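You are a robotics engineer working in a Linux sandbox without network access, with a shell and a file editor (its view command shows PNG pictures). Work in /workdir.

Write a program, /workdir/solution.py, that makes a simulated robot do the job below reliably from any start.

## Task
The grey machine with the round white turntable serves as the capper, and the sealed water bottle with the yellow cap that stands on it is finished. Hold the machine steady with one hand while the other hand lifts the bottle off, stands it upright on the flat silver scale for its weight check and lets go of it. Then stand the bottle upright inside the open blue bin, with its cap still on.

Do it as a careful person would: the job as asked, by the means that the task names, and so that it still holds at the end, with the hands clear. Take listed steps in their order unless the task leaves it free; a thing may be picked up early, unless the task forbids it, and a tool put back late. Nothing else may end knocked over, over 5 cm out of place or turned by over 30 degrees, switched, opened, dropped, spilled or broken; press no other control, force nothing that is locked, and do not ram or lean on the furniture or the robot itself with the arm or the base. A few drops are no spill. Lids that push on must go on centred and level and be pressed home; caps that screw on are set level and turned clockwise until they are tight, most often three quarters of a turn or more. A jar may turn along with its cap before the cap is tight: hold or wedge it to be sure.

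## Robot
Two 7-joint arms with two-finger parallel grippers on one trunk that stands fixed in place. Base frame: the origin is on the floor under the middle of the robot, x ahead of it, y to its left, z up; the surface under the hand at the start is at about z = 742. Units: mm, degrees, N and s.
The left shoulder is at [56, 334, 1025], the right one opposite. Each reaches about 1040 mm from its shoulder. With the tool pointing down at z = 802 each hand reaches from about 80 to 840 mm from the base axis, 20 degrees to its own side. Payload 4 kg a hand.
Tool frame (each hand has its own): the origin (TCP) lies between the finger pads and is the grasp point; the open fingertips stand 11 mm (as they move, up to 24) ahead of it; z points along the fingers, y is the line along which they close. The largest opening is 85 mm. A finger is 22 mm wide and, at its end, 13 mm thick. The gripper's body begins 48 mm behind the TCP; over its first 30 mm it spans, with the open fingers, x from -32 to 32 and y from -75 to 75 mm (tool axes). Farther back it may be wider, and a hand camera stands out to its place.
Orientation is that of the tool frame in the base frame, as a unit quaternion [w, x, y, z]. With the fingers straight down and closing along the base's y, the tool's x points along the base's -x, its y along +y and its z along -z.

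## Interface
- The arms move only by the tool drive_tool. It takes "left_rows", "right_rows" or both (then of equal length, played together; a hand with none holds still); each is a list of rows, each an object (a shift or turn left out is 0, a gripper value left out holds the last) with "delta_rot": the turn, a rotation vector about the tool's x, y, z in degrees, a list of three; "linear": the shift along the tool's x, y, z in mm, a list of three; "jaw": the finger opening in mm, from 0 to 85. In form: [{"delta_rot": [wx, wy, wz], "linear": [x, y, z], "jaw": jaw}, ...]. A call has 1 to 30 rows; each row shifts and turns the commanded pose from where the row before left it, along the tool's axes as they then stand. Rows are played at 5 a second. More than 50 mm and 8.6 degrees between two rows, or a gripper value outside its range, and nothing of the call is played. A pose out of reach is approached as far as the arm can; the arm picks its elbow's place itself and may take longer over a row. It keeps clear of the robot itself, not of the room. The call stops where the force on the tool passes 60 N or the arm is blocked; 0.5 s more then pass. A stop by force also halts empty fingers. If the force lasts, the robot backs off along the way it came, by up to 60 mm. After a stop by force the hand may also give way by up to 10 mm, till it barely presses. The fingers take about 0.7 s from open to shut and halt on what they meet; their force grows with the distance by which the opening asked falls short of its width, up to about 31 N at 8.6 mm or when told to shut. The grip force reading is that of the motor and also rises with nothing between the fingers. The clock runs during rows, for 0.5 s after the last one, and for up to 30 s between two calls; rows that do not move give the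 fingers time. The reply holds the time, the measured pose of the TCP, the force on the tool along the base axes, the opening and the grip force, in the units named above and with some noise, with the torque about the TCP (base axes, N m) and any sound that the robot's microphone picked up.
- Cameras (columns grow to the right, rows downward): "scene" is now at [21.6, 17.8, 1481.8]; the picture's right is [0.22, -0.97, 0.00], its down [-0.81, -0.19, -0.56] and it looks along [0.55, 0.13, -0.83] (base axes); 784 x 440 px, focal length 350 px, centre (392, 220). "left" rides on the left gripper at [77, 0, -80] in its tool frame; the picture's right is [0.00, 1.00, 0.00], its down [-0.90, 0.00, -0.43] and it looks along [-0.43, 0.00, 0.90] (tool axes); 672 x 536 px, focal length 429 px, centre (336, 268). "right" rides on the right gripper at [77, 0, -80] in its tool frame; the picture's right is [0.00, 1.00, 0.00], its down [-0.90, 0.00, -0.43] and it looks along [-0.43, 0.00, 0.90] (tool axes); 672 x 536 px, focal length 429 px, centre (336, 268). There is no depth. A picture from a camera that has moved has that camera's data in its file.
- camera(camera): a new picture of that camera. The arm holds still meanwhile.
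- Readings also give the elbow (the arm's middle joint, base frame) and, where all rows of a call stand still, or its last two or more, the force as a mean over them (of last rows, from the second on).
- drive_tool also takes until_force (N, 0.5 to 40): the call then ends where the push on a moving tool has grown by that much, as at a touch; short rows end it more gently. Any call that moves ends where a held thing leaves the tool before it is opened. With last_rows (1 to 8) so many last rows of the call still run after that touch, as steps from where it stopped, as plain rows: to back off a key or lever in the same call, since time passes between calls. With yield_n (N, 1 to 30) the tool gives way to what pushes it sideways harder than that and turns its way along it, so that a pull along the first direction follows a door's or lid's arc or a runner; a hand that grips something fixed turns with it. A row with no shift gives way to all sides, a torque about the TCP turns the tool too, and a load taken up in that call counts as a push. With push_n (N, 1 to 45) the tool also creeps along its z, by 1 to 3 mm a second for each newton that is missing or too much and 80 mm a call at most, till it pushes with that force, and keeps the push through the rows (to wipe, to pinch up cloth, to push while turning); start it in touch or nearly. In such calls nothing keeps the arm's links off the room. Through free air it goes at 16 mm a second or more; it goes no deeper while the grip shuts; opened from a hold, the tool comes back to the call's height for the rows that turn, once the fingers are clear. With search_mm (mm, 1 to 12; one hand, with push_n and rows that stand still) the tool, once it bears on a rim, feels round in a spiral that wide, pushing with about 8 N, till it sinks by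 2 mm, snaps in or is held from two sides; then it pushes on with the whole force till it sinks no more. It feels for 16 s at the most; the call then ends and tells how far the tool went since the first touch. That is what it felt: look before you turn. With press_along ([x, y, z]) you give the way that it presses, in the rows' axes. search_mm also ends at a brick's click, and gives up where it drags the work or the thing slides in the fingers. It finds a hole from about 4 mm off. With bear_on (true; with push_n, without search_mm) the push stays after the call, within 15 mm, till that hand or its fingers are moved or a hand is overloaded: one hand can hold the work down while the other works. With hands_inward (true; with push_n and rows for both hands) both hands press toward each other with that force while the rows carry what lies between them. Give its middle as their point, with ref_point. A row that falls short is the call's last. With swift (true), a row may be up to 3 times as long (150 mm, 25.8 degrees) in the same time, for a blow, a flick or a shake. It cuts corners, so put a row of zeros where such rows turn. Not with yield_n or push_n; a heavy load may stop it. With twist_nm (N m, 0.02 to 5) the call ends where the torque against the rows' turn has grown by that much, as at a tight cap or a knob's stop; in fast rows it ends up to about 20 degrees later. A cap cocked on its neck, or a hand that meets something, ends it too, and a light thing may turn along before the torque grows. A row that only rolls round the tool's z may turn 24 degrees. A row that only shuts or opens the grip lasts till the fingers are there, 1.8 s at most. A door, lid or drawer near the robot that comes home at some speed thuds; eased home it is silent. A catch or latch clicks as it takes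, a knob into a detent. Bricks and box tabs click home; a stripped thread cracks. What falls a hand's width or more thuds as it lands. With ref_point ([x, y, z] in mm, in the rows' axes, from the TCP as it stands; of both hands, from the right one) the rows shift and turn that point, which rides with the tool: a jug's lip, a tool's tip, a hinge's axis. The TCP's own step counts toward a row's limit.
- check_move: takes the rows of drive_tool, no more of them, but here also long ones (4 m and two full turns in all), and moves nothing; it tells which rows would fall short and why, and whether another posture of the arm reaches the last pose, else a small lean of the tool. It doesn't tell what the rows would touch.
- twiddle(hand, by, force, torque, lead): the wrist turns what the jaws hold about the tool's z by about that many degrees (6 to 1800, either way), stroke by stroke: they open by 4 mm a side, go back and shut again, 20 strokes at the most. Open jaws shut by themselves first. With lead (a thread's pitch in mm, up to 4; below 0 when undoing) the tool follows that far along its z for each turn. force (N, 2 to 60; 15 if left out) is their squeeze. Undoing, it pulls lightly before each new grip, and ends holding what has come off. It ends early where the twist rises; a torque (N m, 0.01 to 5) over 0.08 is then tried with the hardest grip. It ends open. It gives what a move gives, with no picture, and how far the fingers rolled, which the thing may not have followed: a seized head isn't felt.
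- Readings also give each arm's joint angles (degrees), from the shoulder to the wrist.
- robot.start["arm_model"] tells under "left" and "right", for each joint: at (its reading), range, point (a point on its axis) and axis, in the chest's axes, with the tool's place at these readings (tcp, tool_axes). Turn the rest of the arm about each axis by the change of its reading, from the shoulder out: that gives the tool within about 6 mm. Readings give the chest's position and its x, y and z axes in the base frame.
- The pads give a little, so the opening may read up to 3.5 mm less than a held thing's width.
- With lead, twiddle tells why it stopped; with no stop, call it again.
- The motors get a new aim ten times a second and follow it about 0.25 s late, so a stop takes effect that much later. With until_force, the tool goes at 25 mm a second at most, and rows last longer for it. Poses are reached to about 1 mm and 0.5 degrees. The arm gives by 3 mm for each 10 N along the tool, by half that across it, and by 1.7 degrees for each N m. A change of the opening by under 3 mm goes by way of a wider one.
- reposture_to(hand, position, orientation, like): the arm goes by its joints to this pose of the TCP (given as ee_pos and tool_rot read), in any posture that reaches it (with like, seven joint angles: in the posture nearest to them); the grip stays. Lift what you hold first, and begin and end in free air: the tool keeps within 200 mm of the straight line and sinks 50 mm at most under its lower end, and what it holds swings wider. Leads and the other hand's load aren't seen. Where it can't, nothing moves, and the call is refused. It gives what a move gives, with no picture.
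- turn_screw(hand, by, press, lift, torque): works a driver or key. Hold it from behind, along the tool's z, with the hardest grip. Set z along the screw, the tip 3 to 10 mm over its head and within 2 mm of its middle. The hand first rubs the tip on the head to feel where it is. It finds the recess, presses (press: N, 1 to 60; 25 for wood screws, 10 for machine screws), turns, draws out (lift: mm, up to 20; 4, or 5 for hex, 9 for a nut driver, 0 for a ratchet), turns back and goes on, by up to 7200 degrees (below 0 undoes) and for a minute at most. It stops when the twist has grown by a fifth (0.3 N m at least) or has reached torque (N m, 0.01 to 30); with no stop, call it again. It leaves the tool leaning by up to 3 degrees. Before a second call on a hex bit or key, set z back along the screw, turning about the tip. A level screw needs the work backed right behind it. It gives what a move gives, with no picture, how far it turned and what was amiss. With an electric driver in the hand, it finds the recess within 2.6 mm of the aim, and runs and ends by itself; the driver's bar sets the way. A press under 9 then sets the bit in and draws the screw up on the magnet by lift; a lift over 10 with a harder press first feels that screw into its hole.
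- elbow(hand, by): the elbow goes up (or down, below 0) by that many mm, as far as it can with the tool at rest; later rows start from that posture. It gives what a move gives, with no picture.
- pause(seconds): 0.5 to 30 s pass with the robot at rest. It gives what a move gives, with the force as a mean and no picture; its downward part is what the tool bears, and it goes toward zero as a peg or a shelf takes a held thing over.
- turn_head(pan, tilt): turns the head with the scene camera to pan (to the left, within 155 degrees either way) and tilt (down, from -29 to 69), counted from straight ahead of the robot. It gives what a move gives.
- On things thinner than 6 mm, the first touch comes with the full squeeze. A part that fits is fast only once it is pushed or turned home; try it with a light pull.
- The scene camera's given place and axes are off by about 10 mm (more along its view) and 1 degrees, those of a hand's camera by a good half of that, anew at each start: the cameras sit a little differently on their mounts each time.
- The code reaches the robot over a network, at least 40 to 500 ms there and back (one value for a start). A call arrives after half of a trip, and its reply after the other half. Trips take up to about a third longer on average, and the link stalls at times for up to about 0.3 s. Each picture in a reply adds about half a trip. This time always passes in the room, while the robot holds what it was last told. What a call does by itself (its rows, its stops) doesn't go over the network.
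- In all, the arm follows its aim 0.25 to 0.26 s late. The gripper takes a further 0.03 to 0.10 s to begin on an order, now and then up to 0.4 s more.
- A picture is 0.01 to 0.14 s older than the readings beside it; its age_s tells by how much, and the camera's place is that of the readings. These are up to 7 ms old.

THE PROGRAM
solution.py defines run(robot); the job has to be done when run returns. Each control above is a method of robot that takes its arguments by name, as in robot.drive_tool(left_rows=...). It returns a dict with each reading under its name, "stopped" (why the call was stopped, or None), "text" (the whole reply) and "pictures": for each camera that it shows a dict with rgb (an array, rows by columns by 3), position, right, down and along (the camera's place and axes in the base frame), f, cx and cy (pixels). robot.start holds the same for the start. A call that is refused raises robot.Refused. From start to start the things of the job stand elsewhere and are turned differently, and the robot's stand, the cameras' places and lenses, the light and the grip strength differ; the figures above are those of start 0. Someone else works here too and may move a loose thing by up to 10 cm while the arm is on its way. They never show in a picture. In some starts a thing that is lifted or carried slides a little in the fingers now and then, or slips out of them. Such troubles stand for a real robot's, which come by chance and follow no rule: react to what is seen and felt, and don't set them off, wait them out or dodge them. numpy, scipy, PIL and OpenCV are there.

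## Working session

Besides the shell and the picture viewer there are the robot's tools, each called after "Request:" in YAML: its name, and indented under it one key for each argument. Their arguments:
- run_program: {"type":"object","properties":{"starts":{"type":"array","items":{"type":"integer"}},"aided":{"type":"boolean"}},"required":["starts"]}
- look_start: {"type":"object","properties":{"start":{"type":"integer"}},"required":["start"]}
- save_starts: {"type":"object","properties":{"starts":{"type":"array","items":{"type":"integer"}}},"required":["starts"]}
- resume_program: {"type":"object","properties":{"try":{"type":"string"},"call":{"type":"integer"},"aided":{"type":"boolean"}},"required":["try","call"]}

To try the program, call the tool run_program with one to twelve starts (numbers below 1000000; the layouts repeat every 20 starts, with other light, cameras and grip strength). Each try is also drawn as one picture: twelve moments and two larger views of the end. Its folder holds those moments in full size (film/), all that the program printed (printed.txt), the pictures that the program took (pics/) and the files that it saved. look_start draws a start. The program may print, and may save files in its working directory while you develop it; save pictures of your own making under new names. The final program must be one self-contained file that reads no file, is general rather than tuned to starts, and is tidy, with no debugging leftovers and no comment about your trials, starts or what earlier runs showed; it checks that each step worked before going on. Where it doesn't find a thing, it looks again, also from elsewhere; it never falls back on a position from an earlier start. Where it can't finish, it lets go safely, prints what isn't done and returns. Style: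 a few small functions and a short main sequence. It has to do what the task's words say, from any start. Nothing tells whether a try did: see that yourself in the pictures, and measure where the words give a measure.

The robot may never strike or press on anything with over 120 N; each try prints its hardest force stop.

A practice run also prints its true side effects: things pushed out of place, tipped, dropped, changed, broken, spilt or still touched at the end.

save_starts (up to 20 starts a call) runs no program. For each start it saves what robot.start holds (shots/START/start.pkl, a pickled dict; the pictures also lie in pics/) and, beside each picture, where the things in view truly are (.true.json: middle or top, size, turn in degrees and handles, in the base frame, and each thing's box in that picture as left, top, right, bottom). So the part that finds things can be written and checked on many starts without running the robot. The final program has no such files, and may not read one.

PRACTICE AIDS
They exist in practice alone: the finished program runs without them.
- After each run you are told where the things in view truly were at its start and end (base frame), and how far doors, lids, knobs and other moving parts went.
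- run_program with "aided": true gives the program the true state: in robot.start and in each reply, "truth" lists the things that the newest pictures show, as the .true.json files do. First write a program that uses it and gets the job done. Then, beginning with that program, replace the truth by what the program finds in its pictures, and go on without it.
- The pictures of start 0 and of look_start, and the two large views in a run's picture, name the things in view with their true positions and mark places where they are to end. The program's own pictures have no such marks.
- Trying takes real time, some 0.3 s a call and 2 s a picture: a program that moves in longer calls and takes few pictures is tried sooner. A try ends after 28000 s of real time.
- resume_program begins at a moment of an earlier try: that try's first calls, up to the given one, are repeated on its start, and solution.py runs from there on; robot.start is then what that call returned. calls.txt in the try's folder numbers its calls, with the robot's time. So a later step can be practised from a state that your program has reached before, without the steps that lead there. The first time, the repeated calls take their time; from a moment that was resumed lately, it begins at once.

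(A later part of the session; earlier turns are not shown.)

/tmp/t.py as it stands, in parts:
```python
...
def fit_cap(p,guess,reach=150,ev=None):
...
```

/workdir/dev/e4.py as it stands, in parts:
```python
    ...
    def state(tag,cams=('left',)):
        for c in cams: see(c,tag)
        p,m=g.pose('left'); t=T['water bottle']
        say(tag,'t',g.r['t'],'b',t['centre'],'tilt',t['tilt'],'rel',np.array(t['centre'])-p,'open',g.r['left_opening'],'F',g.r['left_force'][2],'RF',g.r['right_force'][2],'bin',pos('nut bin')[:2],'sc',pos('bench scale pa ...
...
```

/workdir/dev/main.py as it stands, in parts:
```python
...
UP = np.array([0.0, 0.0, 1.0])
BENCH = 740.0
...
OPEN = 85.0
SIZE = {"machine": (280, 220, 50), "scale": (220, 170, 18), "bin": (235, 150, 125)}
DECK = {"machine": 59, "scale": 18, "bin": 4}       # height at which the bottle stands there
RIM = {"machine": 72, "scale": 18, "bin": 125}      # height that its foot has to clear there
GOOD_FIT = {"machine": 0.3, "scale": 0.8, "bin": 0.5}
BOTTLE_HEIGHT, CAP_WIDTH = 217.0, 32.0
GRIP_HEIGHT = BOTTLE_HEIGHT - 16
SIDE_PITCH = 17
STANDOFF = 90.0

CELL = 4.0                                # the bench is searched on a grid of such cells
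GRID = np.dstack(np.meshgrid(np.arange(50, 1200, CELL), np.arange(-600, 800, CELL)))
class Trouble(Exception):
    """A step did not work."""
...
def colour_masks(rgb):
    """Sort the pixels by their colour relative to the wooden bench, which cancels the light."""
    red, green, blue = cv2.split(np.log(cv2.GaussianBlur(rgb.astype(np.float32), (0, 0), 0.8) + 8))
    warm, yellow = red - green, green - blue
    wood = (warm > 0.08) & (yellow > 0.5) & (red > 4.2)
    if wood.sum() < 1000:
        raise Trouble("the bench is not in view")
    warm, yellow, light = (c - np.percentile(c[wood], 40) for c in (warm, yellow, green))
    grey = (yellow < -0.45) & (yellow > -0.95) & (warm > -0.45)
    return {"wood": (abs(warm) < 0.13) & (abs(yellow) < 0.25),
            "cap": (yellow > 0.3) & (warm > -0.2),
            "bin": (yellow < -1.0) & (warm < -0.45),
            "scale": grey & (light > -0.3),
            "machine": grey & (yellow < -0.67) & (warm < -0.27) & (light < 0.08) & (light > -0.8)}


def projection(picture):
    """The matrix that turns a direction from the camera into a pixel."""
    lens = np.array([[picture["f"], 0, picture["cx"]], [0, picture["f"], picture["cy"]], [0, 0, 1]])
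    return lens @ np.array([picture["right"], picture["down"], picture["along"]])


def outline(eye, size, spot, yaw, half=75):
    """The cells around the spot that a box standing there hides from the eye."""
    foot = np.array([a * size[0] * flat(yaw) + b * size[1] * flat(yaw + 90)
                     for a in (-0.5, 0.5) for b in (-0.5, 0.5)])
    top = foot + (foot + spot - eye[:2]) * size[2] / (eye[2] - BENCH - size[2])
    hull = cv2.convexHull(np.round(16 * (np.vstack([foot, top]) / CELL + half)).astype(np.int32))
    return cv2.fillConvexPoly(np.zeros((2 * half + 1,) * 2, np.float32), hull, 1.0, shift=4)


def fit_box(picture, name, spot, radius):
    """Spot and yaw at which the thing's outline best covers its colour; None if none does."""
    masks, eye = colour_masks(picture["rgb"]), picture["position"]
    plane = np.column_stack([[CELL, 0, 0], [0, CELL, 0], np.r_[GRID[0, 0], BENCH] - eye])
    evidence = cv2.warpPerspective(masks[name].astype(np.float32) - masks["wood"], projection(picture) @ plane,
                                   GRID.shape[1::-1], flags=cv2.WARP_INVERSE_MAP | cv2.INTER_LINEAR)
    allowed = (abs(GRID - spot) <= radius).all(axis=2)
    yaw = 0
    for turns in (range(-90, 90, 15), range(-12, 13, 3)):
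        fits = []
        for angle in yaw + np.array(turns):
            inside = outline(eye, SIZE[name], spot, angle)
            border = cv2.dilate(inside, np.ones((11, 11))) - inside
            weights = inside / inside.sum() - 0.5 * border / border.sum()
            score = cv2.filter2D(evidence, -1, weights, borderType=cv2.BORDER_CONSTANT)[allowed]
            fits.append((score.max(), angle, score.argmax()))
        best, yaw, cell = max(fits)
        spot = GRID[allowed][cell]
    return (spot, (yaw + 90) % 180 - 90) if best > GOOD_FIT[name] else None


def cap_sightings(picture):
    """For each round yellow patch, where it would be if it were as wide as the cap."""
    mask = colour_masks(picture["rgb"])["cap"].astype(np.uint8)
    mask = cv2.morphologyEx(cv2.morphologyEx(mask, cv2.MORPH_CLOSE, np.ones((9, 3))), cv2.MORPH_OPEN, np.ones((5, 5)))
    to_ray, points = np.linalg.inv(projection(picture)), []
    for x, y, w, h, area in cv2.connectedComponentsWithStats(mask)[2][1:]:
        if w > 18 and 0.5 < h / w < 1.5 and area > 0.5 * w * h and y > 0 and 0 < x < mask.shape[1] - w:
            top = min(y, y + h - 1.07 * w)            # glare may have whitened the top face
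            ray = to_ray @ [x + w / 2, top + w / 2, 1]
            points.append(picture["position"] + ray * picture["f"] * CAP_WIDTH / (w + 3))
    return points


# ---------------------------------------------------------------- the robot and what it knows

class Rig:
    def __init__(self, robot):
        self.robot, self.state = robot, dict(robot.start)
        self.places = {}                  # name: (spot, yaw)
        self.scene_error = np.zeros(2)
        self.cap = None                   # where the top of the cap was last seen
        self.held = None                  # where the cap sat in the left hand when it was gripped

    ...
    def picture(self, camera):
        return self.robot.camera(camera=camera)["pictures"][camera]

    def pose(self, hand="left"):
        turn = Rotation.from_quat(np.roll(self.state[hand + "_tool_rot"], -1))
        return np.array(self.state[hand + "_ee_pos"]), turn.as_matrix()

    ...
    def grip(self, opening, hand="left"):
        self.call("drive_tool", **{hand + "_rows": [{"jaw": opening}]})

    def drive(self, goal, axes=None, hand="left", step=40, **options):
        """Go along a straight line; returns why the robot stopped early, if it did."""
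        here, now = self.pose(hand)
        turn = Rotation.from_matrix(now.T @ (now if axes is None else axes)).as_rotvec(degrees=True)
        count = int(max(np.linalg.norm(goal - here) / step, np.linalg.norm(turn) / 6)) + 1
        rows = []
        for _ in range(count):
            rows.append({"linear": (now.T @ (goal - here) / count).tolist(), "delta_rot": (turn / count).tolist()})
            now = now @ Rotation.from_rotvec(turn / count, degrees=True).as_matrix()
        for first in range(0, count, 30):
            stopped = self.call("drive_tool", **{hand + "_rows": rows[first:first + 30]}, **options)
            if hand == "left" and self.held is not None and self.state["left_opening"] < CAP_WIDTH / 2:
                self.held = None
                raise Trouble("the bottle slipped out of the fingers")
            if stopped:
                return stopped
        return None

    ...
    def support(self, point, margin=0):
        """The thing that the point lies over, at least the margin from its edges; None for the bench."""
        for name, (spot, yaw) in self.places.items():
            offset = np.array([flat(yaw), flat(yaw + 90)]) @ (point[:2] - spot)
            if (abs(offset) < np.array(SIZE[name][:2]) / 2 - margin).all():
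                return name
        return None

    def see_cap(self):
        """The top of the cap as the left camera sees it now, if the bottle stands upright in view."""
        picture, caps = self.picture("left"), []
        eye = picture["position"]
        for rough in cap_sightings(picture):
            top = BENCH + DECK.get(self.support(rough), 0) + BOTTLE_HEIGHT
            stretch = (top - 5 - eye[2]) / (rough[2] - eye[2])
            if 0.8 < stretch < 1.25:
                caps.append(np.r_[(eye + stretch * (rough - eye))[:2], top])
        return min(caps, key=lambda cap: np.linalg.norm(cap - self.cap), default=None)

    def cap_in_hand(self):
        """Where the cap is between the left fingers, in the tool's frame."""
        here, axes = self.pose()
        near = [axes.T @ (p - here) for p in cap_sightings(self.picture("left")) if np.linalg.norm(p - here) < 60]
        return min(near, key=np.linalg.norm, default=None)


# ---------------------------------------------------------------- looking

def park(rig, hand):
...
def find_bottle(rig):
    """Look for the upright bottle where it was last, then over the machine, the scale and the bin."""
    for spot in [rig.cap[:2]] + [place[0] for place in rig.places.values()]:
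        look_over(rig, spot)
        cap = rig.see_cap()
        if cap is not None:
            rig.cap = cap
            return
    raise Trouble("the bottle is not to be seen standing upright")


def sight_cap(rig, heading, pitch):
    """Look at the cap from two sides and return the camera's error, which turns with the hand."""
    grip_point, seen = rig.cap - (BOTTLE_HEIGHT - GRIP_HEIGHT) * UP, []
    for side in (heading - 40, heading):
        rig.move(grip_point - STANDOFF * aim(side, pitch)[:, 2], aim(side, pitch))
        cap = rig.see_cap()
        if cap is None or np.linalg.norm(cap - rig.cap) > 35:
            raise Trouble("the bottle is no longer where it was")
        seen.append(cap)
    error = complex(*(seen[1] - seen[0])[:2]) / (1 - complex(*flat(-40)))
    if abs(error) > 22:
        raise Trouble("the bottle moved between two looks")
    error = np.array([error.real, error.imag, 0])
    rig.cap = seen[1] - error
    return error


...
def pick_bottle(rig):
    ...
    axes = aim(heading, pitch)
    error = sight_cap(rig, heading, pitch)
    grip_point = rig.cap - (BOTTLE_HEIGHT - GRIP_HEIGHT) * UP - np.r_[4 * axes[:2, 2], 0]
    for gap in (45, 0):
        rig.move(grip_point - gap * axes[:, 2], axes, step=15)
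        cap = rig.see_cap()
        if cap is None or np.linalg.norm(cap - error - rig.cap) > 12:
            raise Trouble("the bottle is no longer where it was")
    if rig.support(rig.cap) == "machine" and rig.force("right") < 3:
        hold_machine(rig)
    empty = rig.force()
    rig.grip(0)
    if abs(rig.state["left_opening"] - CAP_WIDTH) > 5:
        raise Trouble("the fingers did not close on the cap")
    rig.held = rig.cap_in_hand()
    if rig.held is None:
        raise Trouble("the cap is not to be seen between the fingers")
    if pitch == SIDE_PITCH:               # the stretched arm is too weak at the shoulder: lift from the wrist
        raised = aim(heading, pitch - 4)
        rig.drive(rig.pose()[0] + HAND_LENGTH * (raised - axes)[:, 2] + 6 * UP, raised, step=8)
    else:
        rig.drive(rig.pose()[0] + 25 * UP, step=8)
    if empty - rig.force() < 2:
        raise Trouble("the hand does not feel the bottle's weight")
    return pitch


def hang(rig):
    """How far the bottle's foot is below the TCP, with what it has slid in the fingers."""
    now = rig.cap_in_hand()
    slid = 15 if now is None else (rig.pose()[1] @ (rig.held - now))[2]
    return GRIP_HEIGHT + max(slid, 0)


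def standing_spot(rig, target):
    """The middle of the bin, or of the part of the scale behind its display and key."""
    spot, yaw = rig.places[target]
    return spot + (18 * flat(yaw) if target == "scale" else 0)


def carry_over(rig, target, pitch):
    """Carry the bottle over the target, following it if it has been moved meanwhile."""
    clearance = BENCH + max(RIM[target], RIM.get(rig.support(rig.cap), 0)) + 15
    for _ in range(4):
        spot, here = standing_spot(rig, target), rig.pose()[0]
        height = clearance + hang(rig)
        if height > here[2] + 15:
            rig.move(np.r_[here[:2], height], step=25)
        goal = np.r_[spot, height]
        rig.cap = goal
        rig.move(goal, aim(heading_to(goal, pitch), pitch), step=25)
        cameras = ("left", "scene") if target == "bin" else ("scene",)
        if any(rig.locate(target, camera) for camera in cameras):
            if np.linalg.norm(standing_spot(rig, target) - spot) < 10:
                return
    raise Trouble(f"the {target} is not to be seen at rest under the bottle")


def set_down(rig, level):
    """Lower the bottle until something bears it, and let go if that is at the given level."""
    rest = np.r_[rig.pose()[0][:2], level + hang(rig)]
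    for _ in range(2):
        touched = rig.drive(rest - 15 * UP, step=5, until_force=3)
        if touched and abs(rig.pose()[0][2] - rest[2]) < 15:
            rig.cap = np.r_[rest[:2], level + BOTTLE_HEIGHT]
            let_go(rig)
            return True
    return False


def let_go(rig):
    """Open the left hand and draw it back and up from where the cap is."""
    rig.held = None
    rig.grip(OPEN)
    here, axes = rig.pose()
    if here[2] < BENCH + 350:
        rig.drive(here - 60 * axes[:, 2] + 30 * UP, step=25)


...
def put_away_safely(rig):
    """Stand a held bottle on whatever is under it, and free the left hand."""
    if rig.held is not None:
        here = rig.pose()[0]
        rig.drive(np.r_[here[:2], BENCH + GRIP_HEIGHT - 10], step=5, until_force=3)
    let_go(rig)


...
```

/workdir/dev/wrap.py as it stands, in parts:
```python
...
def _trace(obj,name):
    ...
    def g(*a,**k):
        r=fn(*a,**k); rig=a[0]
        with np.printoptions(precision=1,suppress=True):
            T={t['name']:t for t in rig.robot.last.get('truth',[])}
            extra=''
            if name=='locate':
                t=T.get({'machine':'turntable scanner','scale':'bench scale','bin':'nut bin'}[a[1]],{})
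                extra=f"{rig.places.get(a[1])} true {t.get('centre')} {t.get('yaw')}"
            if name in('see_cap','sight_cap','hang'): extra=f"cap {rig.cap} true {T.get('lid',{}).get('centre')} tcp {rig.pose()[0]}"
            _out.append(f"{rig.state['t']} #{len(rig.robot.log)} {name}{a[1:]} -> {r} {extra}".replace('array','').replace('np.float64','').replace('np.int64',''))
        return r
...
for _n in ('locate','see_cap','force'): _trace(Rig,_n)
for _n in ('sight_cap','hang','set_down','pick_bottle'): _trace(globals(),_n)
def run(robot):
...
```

```bash
cd /workdir && python3 - <<'E'
s=open('dev/main.py').read()
def cut(a,b,new):
    global s
    i=s.index(a); j=s.index(b,i); s=s[:i]+new+s[j:]
def rep(a,b):
    global s
    assert s.count(a)==1,(a,s.count(a)); s=s.replace(a,b)
rep('''            "cap": (yellow > 0.3) & (warm > -0.2),
''','''            "cap": np.clip(4 * (yellow + np.maximum(light, 0) - 0.15), 0, 1) * (abs(warm) < 0.22) * (yellow > -0.35),
''')
cut('def projection','def outline','''def on_plane(picture, values, corner, cell, shape):
    """The pixel values as they fall on a level grid that begins at the corner."""
    lens = np.array([[picture["f"], 0, picture["cx"]], [0, picture["f"], picture["cy"]], [0, 0, 1]])
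    axes = np.array([picture["right"], picture["down"], picture["along"]])
    plane = np.column_stack([[cell, 0, 0], [0, cell, 0], corner - picture["position"]])
    return cv2.warpPerspective(values.astype(np.float32), lens @ axes @ plane, shape[::-1],
                               flags=cv2.WARP_INVERSE_MAP | cv2.INTER_LINEAR)


def contrast(evidence, inside, border_weight):
    """For each cell, the evidence within a shape laid there less that just around it."""
    border = cv2.dilate(inside, np.ones((11, 11))) - inside
    weights = inside / inside.sum() - border_weight * border / border.sum()
    return cv2.filter2D(evidence, -1, weights, borderType=cv2.BORDER_CONSTANT)


''')
cut('''    plane = np.column_stack([[CELL, 0, 0]''','    allowed = ','''    evidence = on_plane(picture, 1.0 * masks[name] - masks["wood"], np.r_[GRID[0, 0], BENCH], CELL, GRID.shape[:2])
''')
cut('''            inside = outline(eye''','            fits.append','''            score = contrast(evidence, outline(eye, SIZE[name], spot, angle), 0.5)[allowed]
''')
cut('def cap_sightings','# ---------------------------------------------------------------- the robot and','''def fit_cap(picture, cap, reach=150):
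    """Where near the guess, and as high, the top of an upright cap fits the picture; None if nowhere."""
    eye, corner = picture["position"], cap - [reach, reach, 0]
    evidence = on_plane(picture, colour_masks(picture["rgb"])["cap"], corner, 1, (2 * reach, 2 * reach))
    for _ in range(2):
        lower_edge = 60 + (eye - cap)[:2] * CAP_HEIGHT / (eye[2] - cap[2] + CAP_HEIGHT)
        inside = cv2.line(np.zeros((121, 121), np.float32), (60, 60), [round(v) for v in lower_edge], 1.0, 30)
        _, best, _, cell = cv2.minMaxLoc(cv2.GaussianBlur(contrast(evidence, inside, 1.0), (0, 0), 1.5))
        cap = corner + [*cell, 0]
    return cap if best > GOOD_FIT["cap"] else None


''')
rep('"bin": 0.5}','"bin": 0.5, "cap": 0.55}')
rep('BOTTLE_HEIGHT, CAP_WIDTH = 217.0, 32.0','BOTTLE_HEIGHT, CAP_WIDTH, CAP_HEIGHT = 217.0, 32.0, 16.0')
rep('SIDE_PITCH = 17\n','SLIDE = 15.0                              # the bottle may come to hang this much lower in the fingers\nSIDE_PITCH = 17\n')
rep('''        self.held = None                  # where the cap sat in the left hand when it was gripped''','''        self.held = False''')
rep('''self.held is not None and self.state["left_opening"] < CAP_WIDTH / 2:
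                self.held = None''','''self.held and self.state["left_opening"] < CAP_WIDTH / 2:
                self.held = False''')
cut('''    def see_cap(self)''','''
# ---------------------------------------------------------------- looking''','''    def see_cap(self, tolerance, error=0):
        """The top of the cap as the left camera sees it, which has to be near where it was."""
        cap = fit_cap(self.picture("left"), self.cap, reach=80)
        if cap is None or np.linalg.norm(cap - error - self.cap) > tolerance:
            raise Trouble("the bottle is no longer where it was")
        return cap

''')
cut('''        cap = rig.see_cap()
        if cap is not None:''','''    raise Trouble("the bottle is not to be seen''','''        picture = rig.picture("left")
        for name in [*DECK, None]:
            cap = fit_cap(picture, np.r_[spot, BENCH + DECK.get(name, 0) + BOTTLE_HEIGHT])
            if cap is not None and rig.support(cap) == name:
                rig.cap = cap
                return
''')
cut('''        cap = rig.see_cap()
        if cap is None or np.linalg.norm(cap - rig.cap) > 35''','    error = complex','''        seen.append(rig.see_cap(tolerance=35))
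''')
cut('''        cap = rig.see_cap()
        if cap is None or np.linalg.norm(cap - error''','    if rig.support(rig.cap) == "machine"','''        rig.see_cap(tolerance=12, error=error)
''')
cut('    rig.held = rig.cap_in_hand()','    if pitch == SIDE_PITCH','    rig.held = True\n')
cut('def hang','def standing_spot','')
rep('''    clearance = BENCH + max(RIM[target], RIM.get(rig.support(rig.cap), 0)) + 15
''','''    height = BENCH + max(RIM[target], RIM.get(rig.support(rig.cap), 0)) + GRIP_HEIGHT + SLIDE + 10
''')
rep('''        height = clearance + hang(rig)
''','')
rep('level + hang(rig)]','level + GRIP_HEIGHT]')
rep('rest - 15 * UP','rest - 12 * UP')
rep('abs(rig.pose()[0][2] - rest[2]) < 15','rig.pose()[0][2] < rest[2] + SLIDE + 10')
rep('''    rig.held = None
    rig.grip(OPEN)''','''    rig.held = False
    rig.grip(OPEN)''')
rep('if rig.held is not None:','if rig.held:')
open('dev/main.py','w').write(s)
w=open('dev/wrap.py').read()
w=w.replace("('sight_cap','hang','set_down','pick_bottle')","('sight_cap','find_bottle','carry_over','set_down','pick_bottle')").replace("('see_cap','sight_cap','hang')","('see_cap','sight_cap','find_bottle','carry_over','set_down')")
open('dev/wrap.py','w').write(w)
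E
cat dev/main.py dev/wrap.py > solution.py; python3 -c "import solution"; grep -n "held\|hang" dev/main.py
```

```text
24:SLIDE = 15.0                              # the bottle may come to hang this much lower in the fingers
148:        self.held = False
180:            if hand == "left" and self.held and self.state["left_opening"] < CAP_WIDTH / 2:
181:                self.held = False
347:    rig.held = True
395:    rig.held = False
411:    """Stand a held bottle on whatever is under it, and free the left hand."""
412:    if rig.held:
```

Request:
run_program:
  starts: [43,200,202,204,205,207]
  aided: true

```text
start 43: the program ran to its end; ended at 111 s after 65 calls; force stops 0; side effects: none; picture: runs/010_start43/film.png
truly, at the start (base frame, mm): turntable scanner middle [823.0, -100.0, 874.0], turned 180.0 degrees; water bottle middle [810.0, -100.0, 906.0], turned 180.0 degrees; bench scale pan top [603.0, 130.0, 758.0], turned -90.0 degrees; parts bin top [337.0, 196.0, 744.0], turned 5.0 degrees; nut bin middle [337.0, 196.0, 802.0], turned 5.0 degrees; pad of test slips middle [565.0, 360.0, 744.0], turned -88.0 degrees; bench scale middle [585.0, 130.0, 749.0], turned -90.0 degrees; bench scale tare button middle [499.0, 75.0, 759.0], slid to -0.0 (shut 0.0, open 2.0); gauge plunger middle [825.0, 275.0, 1063.0], slid to -0.0 (shut 0.0, open 85.0); bench sponge middle [550.0, -70.0, 756.0]; lid middle [810.0, -100.0, 1009.0], turned 180.0 degrees; gauge zero key middle [759.0, 215.0, 761.0], slid to -0.0 (shut 0.0, open 2.0); gauge power key middle [759.0, 335.0, 761.0], slid to -0.0 (shut 0.0, open 2.0); batch slip middle [570.0, 510.0, 740.0]; flat plug middle [528.0, -325.0, 745.0], turned -124.0 degrees; scanner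 run key middle [697.0, -14.0, 791.0], slid to -0.0 (shut 0.0, open 2.0)
truly, at the end (base frame, mm): turntable scanner middle [823.0, -100.0, 874.0], turned 180.0 degrees; water bottle middle [331.0, 208.0, 850.0], turned 163.0 degrees; bench scale pan top [603.0, 130.0, 758.0], turned -90.0 degrees; lid middle [331.0, 208.0, 954.0], turned 163.0 degrees; power lead middle [507.0, -480.0, 745.0]; data lead middle [486.0, -519.0, 744.0]; nut bin middle [337.0, 196.0, 802.0], turned 5.0 degrees; lead sleeve middle [495.0, -617.0, 745.0], turned -177.0 degrees; red lead middle [534.0, -620.0, 745.0]; flat plug middle [528.0, -325.0, 745.0], turned -124.0 degrees; barrel plug middle [583.0, -343.0, 745.0], turned -138.0 degrees; power lead plug middle [572.0, -632.0, 745.0], turned 157.0 degrees; data lead plug middle [556.0, -655.0, 745.0], turned -179.0 degrees; bench scale tare button middle [499.0, 75.0, 759.0], slid to -0.0 (shut 0.0, open 2.0); bench scale middle [585.0, 130.0, 749.0], turned -90.0 degrees
truly, parts that move: bench scale tare button slides from 0 (shut) to 2 (open) mm: -0 at the start, -0 to -0 on the way, -0 at the end; gauge plunger slides from 0 (shut) to 85 (open) mm: -0 at the start, -0 to -0 on the way, -0 at the end; gauge zero key slides from 0 (shut) to 2 (open) mm: -0 at the start, -0 to -0 on the way, -0 at the end; gauge power key slides from 0 (shut) to 2 (open) mm: -0 at the start, -0 to -0 on the way, -0 at the end; scanner run key slides from 0 (shut) to 2 (open) mm: -0 at the start, -0 to -0 on the way, -0 at the end; scanner platter turns from 0 (shut) to 360 (open) degrees: -0 at the start, -0 to -0 on the way, -0 at the end; lens flap turns from 0 (shut) to 120 (open) degrees: 0 at the start, 0 to 0.5 on the way, 0.5 at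 the end
Done: the bottle was weighed and stands in the bin.

start 200: the program ran to its end; ended at 109 s after 65 calls; force stops 0; side effects: none; picture: runs/010_start200/film.png
truly, at the start (base frame, mm): turntable scanner middle [823.0, -100.0, 874.0], turned 180.0 degrees; water bottle middle [810.0, -100.0, 906.0], turned 180.0 degrees; bench scale pan top [603.0, 130.0, 758.0], turned -90.0 degrees; parts bin top [320.0, 415.0, 744.0], turned 64.0 degrees; bench scale tare button middle [499.0, 75.0, 759.0], slid to -0.0 (shut 0.0, open 2.0); nut bin middle [320.0, 415.0, 802.0], turned 64.0 degrees; bench scale middle [585.0, 130.0, 749.0], turned -90.0 degrees; lid middle [810.0, -100.0, 1009.0], turned 180.0 degrees; bench sponge middle [550.0, -70.0, 756.0]; pad of test slips middle [565.0, 360.0, 744.0], turned -88.0 degrees; gauge plunger middle [825.0, 275.0, 1063.0], slid to -0.0 (shut 0.0, open 85.0); flat plug middle [528.0, -325.0, 745.0], turned -124.0 degrees; scanner run key middle [697.0, -14.0, 791.0], slid to -0.0 (shut 0.0, open 2.0)
truly, at the end (base frame, mm): turntable scanner middle [823.0, -100.0, 874.0], turned 180.0 degrees; water bottle middle [325.0, 417.0, 850.0], turned -155.0 degrees; bench scale pan top [603.0, 130.0, 758.0], turned -90.0 degrees; lid middle [325.0, 417.0, 954.0], turned -155.0 degrees; power lead middle [507.0, -480.0, 745.0]; data lead middle [486.0, -519.0, 744.0]; nut bin middle [320.0, 415.0, 802.0], turned 64.0 degrees; red lead middle [534.0, -620.0, 745.0]; flat plug middle [528.0, -325.0, 745.0], turned -124.0 degrees; barrel plug middle [583.0, -343.0, 745.0], turned -138.0 degrees; data lead plug middle [556.0, -655.0, 745.0], turned -179.0 degrees; pad of test slips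 middle [565.0, 360.0, 744.0], turned -88.0 degrees
truly, parts that move: bench scale tare button slides from 0 (shut) to 2 (open) mm: -0 at the start, -0 to -0 on the way, -0 at the end; gauge plunger slides from 0 (shut) to 85 (open) mm: -0 at the start, -0 to -0 on the way, -0 at the end; scanner run key slides from 0 (shut) to 2 (open) mm: -0 at the start, -0 to -0 on the way, -0 at the end; gauge zero key slides from 0 (shut) to 2 (open) mm: -0 at the start, -0 to -0 on the way, -0 at the end; scanner platter turns from 0 (shut) to 360 (open) degrees: -0 at the start, -0 to -0 on the way, -0 at the end; lens flap turns from 0 (shut) to 120 (open) degrees: 0 at the start, 0 to 0.5 on the way, 0.5 at the end; gauge power key slides from 0 (shut) to 2 (open) mm: -0 at the start, -0 to -0 on the way, -0 at the end
Done: the bottle was weighed and stands in the bin.

start 202: the program ran to its end; ended at 101 s after 65 calls; force stops 0; side effects: none; picture: runs/010_start202/film.png
truly, at the start (base frame, mm): turntable scanner middle [823.0, -150.0, 874.0], turned 180.0 degrees; water bottle middle [810.0, -150.0, 906.0], turned 180.0 degrees; bench scale pan top [603.0, 80.0, 758.0], turned -90.0 degrees; parts bin top [303.0, 353.0, 744.0], turned -178.0 degrees; nut bin middle [303.0, 353.0, 802.0], turned -178.0 degrees; pad of test slips middle [565.0, 310.0, 744.0], turned -88.0 degrees; gauge plunger middle [825.0, 225.0, 1063.0], slid to -0.0 (shut 0.0, open 85.0); bench scale tare button middle [499.0, 25.0, 759.0], slid to -0.0 (shut 0.0, open 2.0); data lead middle [485.0, -569.0, 744.0]; power lead middle [507.0, -530.0, 745.0]; bench scale middle [585.0, 80.0, 749.0], turned -90.0 degrees; lead sleeve middle [495.0, -667.0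, 745.0], turned -177.0 degrees
truly, at the end (base frame, mm): turntable scanner middle [823.0, -150.0, 874.0], turned 180.0 degrees; water bottle middle [311.0, 343.0, 850.0], turned -164.0 degrees; bench scale pan top [603.0, 80.0, 758.0], turned -90.0 degrees; lid middle [311.0, 343.0, 954.0], turned -164.0 degrees; power lead middle [507.0, -530.0, 745.0]; data lead middle [485.0, -569.0, 744.0]; nut bin middle [303.0, 353.0, 802.0], turned -178.0 degrees; flat plug middle [528.0, -375.0, 745.0], turned -124.0 degrees; barrel plug middle [583.0, -393.0, 745.0], turned -138.0 degrees; red lead middle [534.0, -670.0, 745.0]; data lead plug middle [556.0, -705.0, 745.0], turned -179.0 degrees; pad of test slips middle [565.0, 310.0, 744.0], turned -88.0 degrees
truly, parts that move: gauge plunger slides from 0 (shut) to 85 (open) mm: -0 at the start, -0 to -0 on the way, -0 at the end; bench scale tare button slides from 0 (shut) to 2 (open) mm: -0 at the start, -0 to -0 on the way, -0 at the end; scanner run key slides from 0 (shut) to 2 (open) mm: -0 at the start, -0 to -0 on the way, -0 at the end; scanner platter turns from 0 (shut) to 360 (open) degrees: -0 at the start, -0 to -0 on the way, -0 at the end; lens flap turns from 0 (shut) to 120 (open) degrees: 0 at the start, 0 to 0.5 on the way, 0.5 at the end; gauge zero key slides from 0 (shut) to 2 (open) mm: -0 at the start, -0 to -0 on the way, -0 at the end; gauge power key slides from 0 (shut) to 2 (open) mm: -0 at the start, -0 to -0 on the way, -0 at the end
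Done: the bottle was weighed and stands in the bin.

start 204: the program ran to its end; ended at 131 s after 65 calls; force stops 0; side effects: none; picture: runs/010_start204/film.png
truly, at the start (base frame, mm): turntable scanner middle [823.0, -200.0, 874.0], turned 180.0 degrees; water bottle middle [810.0, -200.0, 906.0], turned 180.0 degrees; bench scale pan top [603.0, 30.0, 758.0], turned -90.0 degrees; parts bin top [334.0, 351.0, 744.0], turned 43.0 degrees; bench sponge middle [550.0, -170.0, 756.0]; lid middle [810.0, -200.0, 1009.0], turned 180.0 degrees; scanner run key middle [697.0, -114.0, 791.0], slid to -0.0 (shut 0.0, open 2.0); bench scale tare button middle [499.0, -25.0, 759.0], slid to -0.0 (shut 0.0, open 2.0); flat plug middle [528.0, -425.0, 745.0], turned -124.0 degrees; bench scale middle [585.0, 30.0, 749.0], turned -90.0 degrees; barrel plug middle [583.0, -443.0, 745.0], turned -138.0 degrees; nut bin middle [334.0, 351.0, 802.0], turned 43.0 degrees; scanner platter middle [810.0, -200.0, 796.0], turned to -0.0 degrees (shut 0.0, open 360.0); gauge plunger middle [825.0, 175.0, 1063.0], slid to -0.0 (shut 0.0, open 85.0); pad of test slips middle [565.0, 260.0, 744.0], turned -88.0 degrees; lens flap middle [919.0, -200.0, 945.0], turned to 0.0 degrees (shut 0.0, open 120.0)
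truly, at the end (base frame, mm): turntable scanner middle [823.0, -200.0, 874.0], turned 180.0 degrees; water bottle middle [330.0, 339.0, 850.0], turned -153.0 degrees; bench scale pan top [603.0, 30.0, 758.0], turned -90.0 degrees; lid middle [330.0, 339.0, 954.0], turned -153.0 degrees; flat plug middle [528.0, -425.0, 745.0], turned -124.0 degrees; nut bin middle [334.0, 351.0, 802.0], turned 43.0 degrees; power lead middle [507.0, -580.0, 745.0]; barrel plug middle [583.0, -443.0, 745.0], turned -138.0 degrees; data lead middle [485.0, -619.0, 744.0]; red lead middle [534.0, -720.0, 745.0]; data lead plug middle [556.0, -755.0, 745.0], turned -179.0 degrees; pad of test slips middle [565.0, 260.0, 744.0], turned -88.0 degrees; batch slip middle [570.0, 410.0, 740.0]; rubber stamp middle [530.0, 540.0, 779.0], turned -90.0 degrees
truly, parts that move: scanner run key slides from 0 (shut) to 2 (open) mm: -0 at the start, -0 to -0 on the way, -0 at the end; bench scale tare button slides from 0 (shut) to 2 (open) mm: -0 at the start, -0 to -0 on the way, -0 at the end; scanner platter turns from 0 (shut) to 360 (open) degrees: -0 at the start, -0 to -0 on the way, -0 at the end; gauge plunger slides from 0 (shut) to 85 (open) mm: -0 at the start, -0 to -0 on the way, -0 at the end; lens flap turns from 0 (shut) to 120 (open) degrees: 0 at the start, 0 to 0.6 on the way, 0.6 at the end; gauge zero key slides from 0 (shut) to 2 (open) mm: -0 at the start, -0 to -0 on the way, -0 at the end; gauge power key slides from 0 (shut) to 2 (open) mm: -0 at the start, -0 to -0 on the way, -0 at the end
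Done: the bottle was weighed and stands in the bin.

start 205: the program ran to its end; ended at 118 s after 65 calls; force stops 0; side effects: none; picture: runs/010_start205/film.png
truly, at the start (base frame, mm): turntable scanner middle [823.0, -150.0, 874.0], turned 180.0 degrees; water bottle middle [810.0, -150.0, 906.0], turned 180.0 degrees; bench scale pan top [603.0, 80.0, 758.0], turned -90.0 degrees; parts bin top [384.0, 124.0, 744.0], turned -1.0 degrees; nut bin middle [384.0, 124.0, 802.0], turned -1.0 degrees; bench sponge middle [550.0, -120.0, 756.0]; flat plug middle [528.0, -375.0, 745.0], turned -124.0 degrees; bench scale tare button middle [499.0, 25.0, 759.0], slid to -0.0 (shut 0.0, open 2.0); lid middle [810.0, -150.0, 1009.0], turned 180.0 degrees; barrel plug middle [583.0, -393.0, 745.0], turned -138.0 degrees
truly, at the end (base frame, mm): turntable scanner middle [823.0, -150.0, 874.0], turned 180.0 degrees; water bottle middle [382.0, 117.0, 850.0], turned 160.0 degrees; bench scale pan top [603.0, 80.0, 758.0], turned -90.0 degrees; lid middle [382.0, 117.0, 954.0], turned 160.0 degrees; power lead middle [507.0, -530.0, 745.0]; data lead middle [485.0, -569.0, 744.0]; nut bin middle [384.0, 124.0, 802.0], turned -1.0 degrees; flat plug middle [528.0, -375.0, 745.0], turned -124.0 degrees; barrel plug middle [583.0, -393.0, 745.0], turned -138.0 degrees; red lead middle [534.0, -670.0, 745.0]; bench scale tare button middle [499.0, 25.0, 759.0], slid to -0.0 (shut 0.0, open 2.0); data lead plug middle [556.0, -705.0, 745.0], turned -179.0 degrees; bench scale middle [585.0, 80.0, 749.0], turned -90.0 degrees
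truly, parts that move: bench scale tare button slides from 0 (shut) to 2 (open) mm: -0 at the start, -0 to -0 on the way, -0 at the end; gauge plunger slides from 0 (shut) to 85 (open) mm: -0 at the start, -0 to -0 on the way, -0 at the end; scanner run key slides from 0 (shut) to 2 (open) mm: -0 at the start, -0 to -0 on the way, -0 at the end; lens flap turns from 0 (shut) to 120 (open) degrees: 0 at the start, 0 to 0.5 on the way, 0.5 at the end; scanner platter turns from 0 (shut) to 360 (open) degrees: -0 at the start, -0 to 0.1 on the way, 0.1 at the end; gauge zero key slides from 0 (shut) to 2 (open) mm: -0 at the start, -0 to -0 on the way, -0 at the end; gauge power key slides from 0 (shut) to 2 (open) mm: -0 at the start, -0 to -0 on the way, -0 at the end
Done: the bottle was weighed and stands in the bin.

start 207: the program ran to its end; ended at 130 s after 65 calls; force stops 0; side effects: none; picture: runs/010_start207/film.png
truly, at the start (base frame, mm): turntable scanner middle [823.0, -200.0, 874.0], turned 180.0 degrees; water bottle middle [810.0, -200.0, 906.0], turned 180.0 degrees; bench scale pan top [603.0, 30.0, 758.0], turned -90.0 degrees; parts bin top [298.0, 208.0, 744.0], turned -173.0 degrees; nut bin middle [298.0, 208.0, 802.0], turned -173.0 degrees; bench sponge middle [550.0, -170.0, 756.0]; lid middle [810.0, -200.0, 1009.0], turned 180.0 degrees; bench scale tare button middle [499.0, -25.0, 759.0], slid to -0.0 (shut 0.0, open 2.0); pad of test slips middle [565.0, 260.0, 744.0], turned -88.0 degrees; bench scale middle [585.0, 30.0, 749.0], turned -90.0 degrees; flat plug middle [528.0, -425.0, 745.0], turned -124.0 degrees; barrel plug middle [583.0, -443.0, 745.0], turned -138.0 degrees; scanner run key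 middle [697.0, -114.0, 791.0], slid to -0.0 (shut 0.0, open 2.0); gauge plunger middle [825.0, 175.0, 1063.0], slid to -0.0 (shut 0.0, open 85.0); batch slip middle [570.0, 410.0, 740.0]; gauge zero key middle [759.0, 115.0, 761.0], slid to -0.0 (shut 0.0, open 2.0)
truly, at the end (base frame, mm): turntable scanner middle [823.0, -200.0, 874.0], turned 180.0 degrees; water bottle middle [302.0, 210.0, 850.0], turned 177.0 degrees; bench scale pan top [603.0, 30.0, 758.0], turned -90.0 degrees; lid middle [302.0, 210.0, 954.0], turned 177.0 degrees; flat plug middle [528.0, -425.0, 745.0], turned -124.0 degrees; barrel plug middle [583.0, -443.0, 745.0], turned -138.0 degrees; power lead middle [507.0, -580.0, 745.0]; nut bin middle [298.0, 208.0, 802.0], turned -173.0 degrees; data lead middle [485.0, -619.0, 744.0]; lead sleeve middle [495.0, -717.0, 745.0], turned -177.0 degrees; red lead middle [534.0, -720.0, 745.0]; power lead plug middle [572.0, -732.0, 745.0], turned 157.0 degrees; data lead plug middle [556.0, -755.0, 745.0], turned -179.0 degrees
truly, parts that move: bench scale tare button slides from 0 (shut) to 2 (open) mm: -0 at the start, -0 to -0 on the way, -0 at the end; scanner run key slides from 0 (shut) to 2 (open) mm: -0 at the start, -0 to -0 on the way, -0 at the end; gauge plunger slides from 0 (shut) to 85 (open) mm: -0 at the start, -0 to -0 on the way, -0 at the end; gauge zero key slides from 0 (shut) to 2 (open) mm: -0 at the start, -0 to -0 on the way, -0 at the end; scanner platter turns from 0 (shut) to 360 (open) degrees: -0 at the start, -0 to -0 on the way, 0 at the end; lens flap turns from 0 (shut) to 120 (open) degrees: 0 at the start, 0 to 0.6 on the way, 0.6 at the end; gauge power key slides from 0 (shut) to 2 (open) mm: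 -0 at the start, -0 to -0 on the way, -0 at the end
Done: the bottle was weighed and stands in the bin.
```

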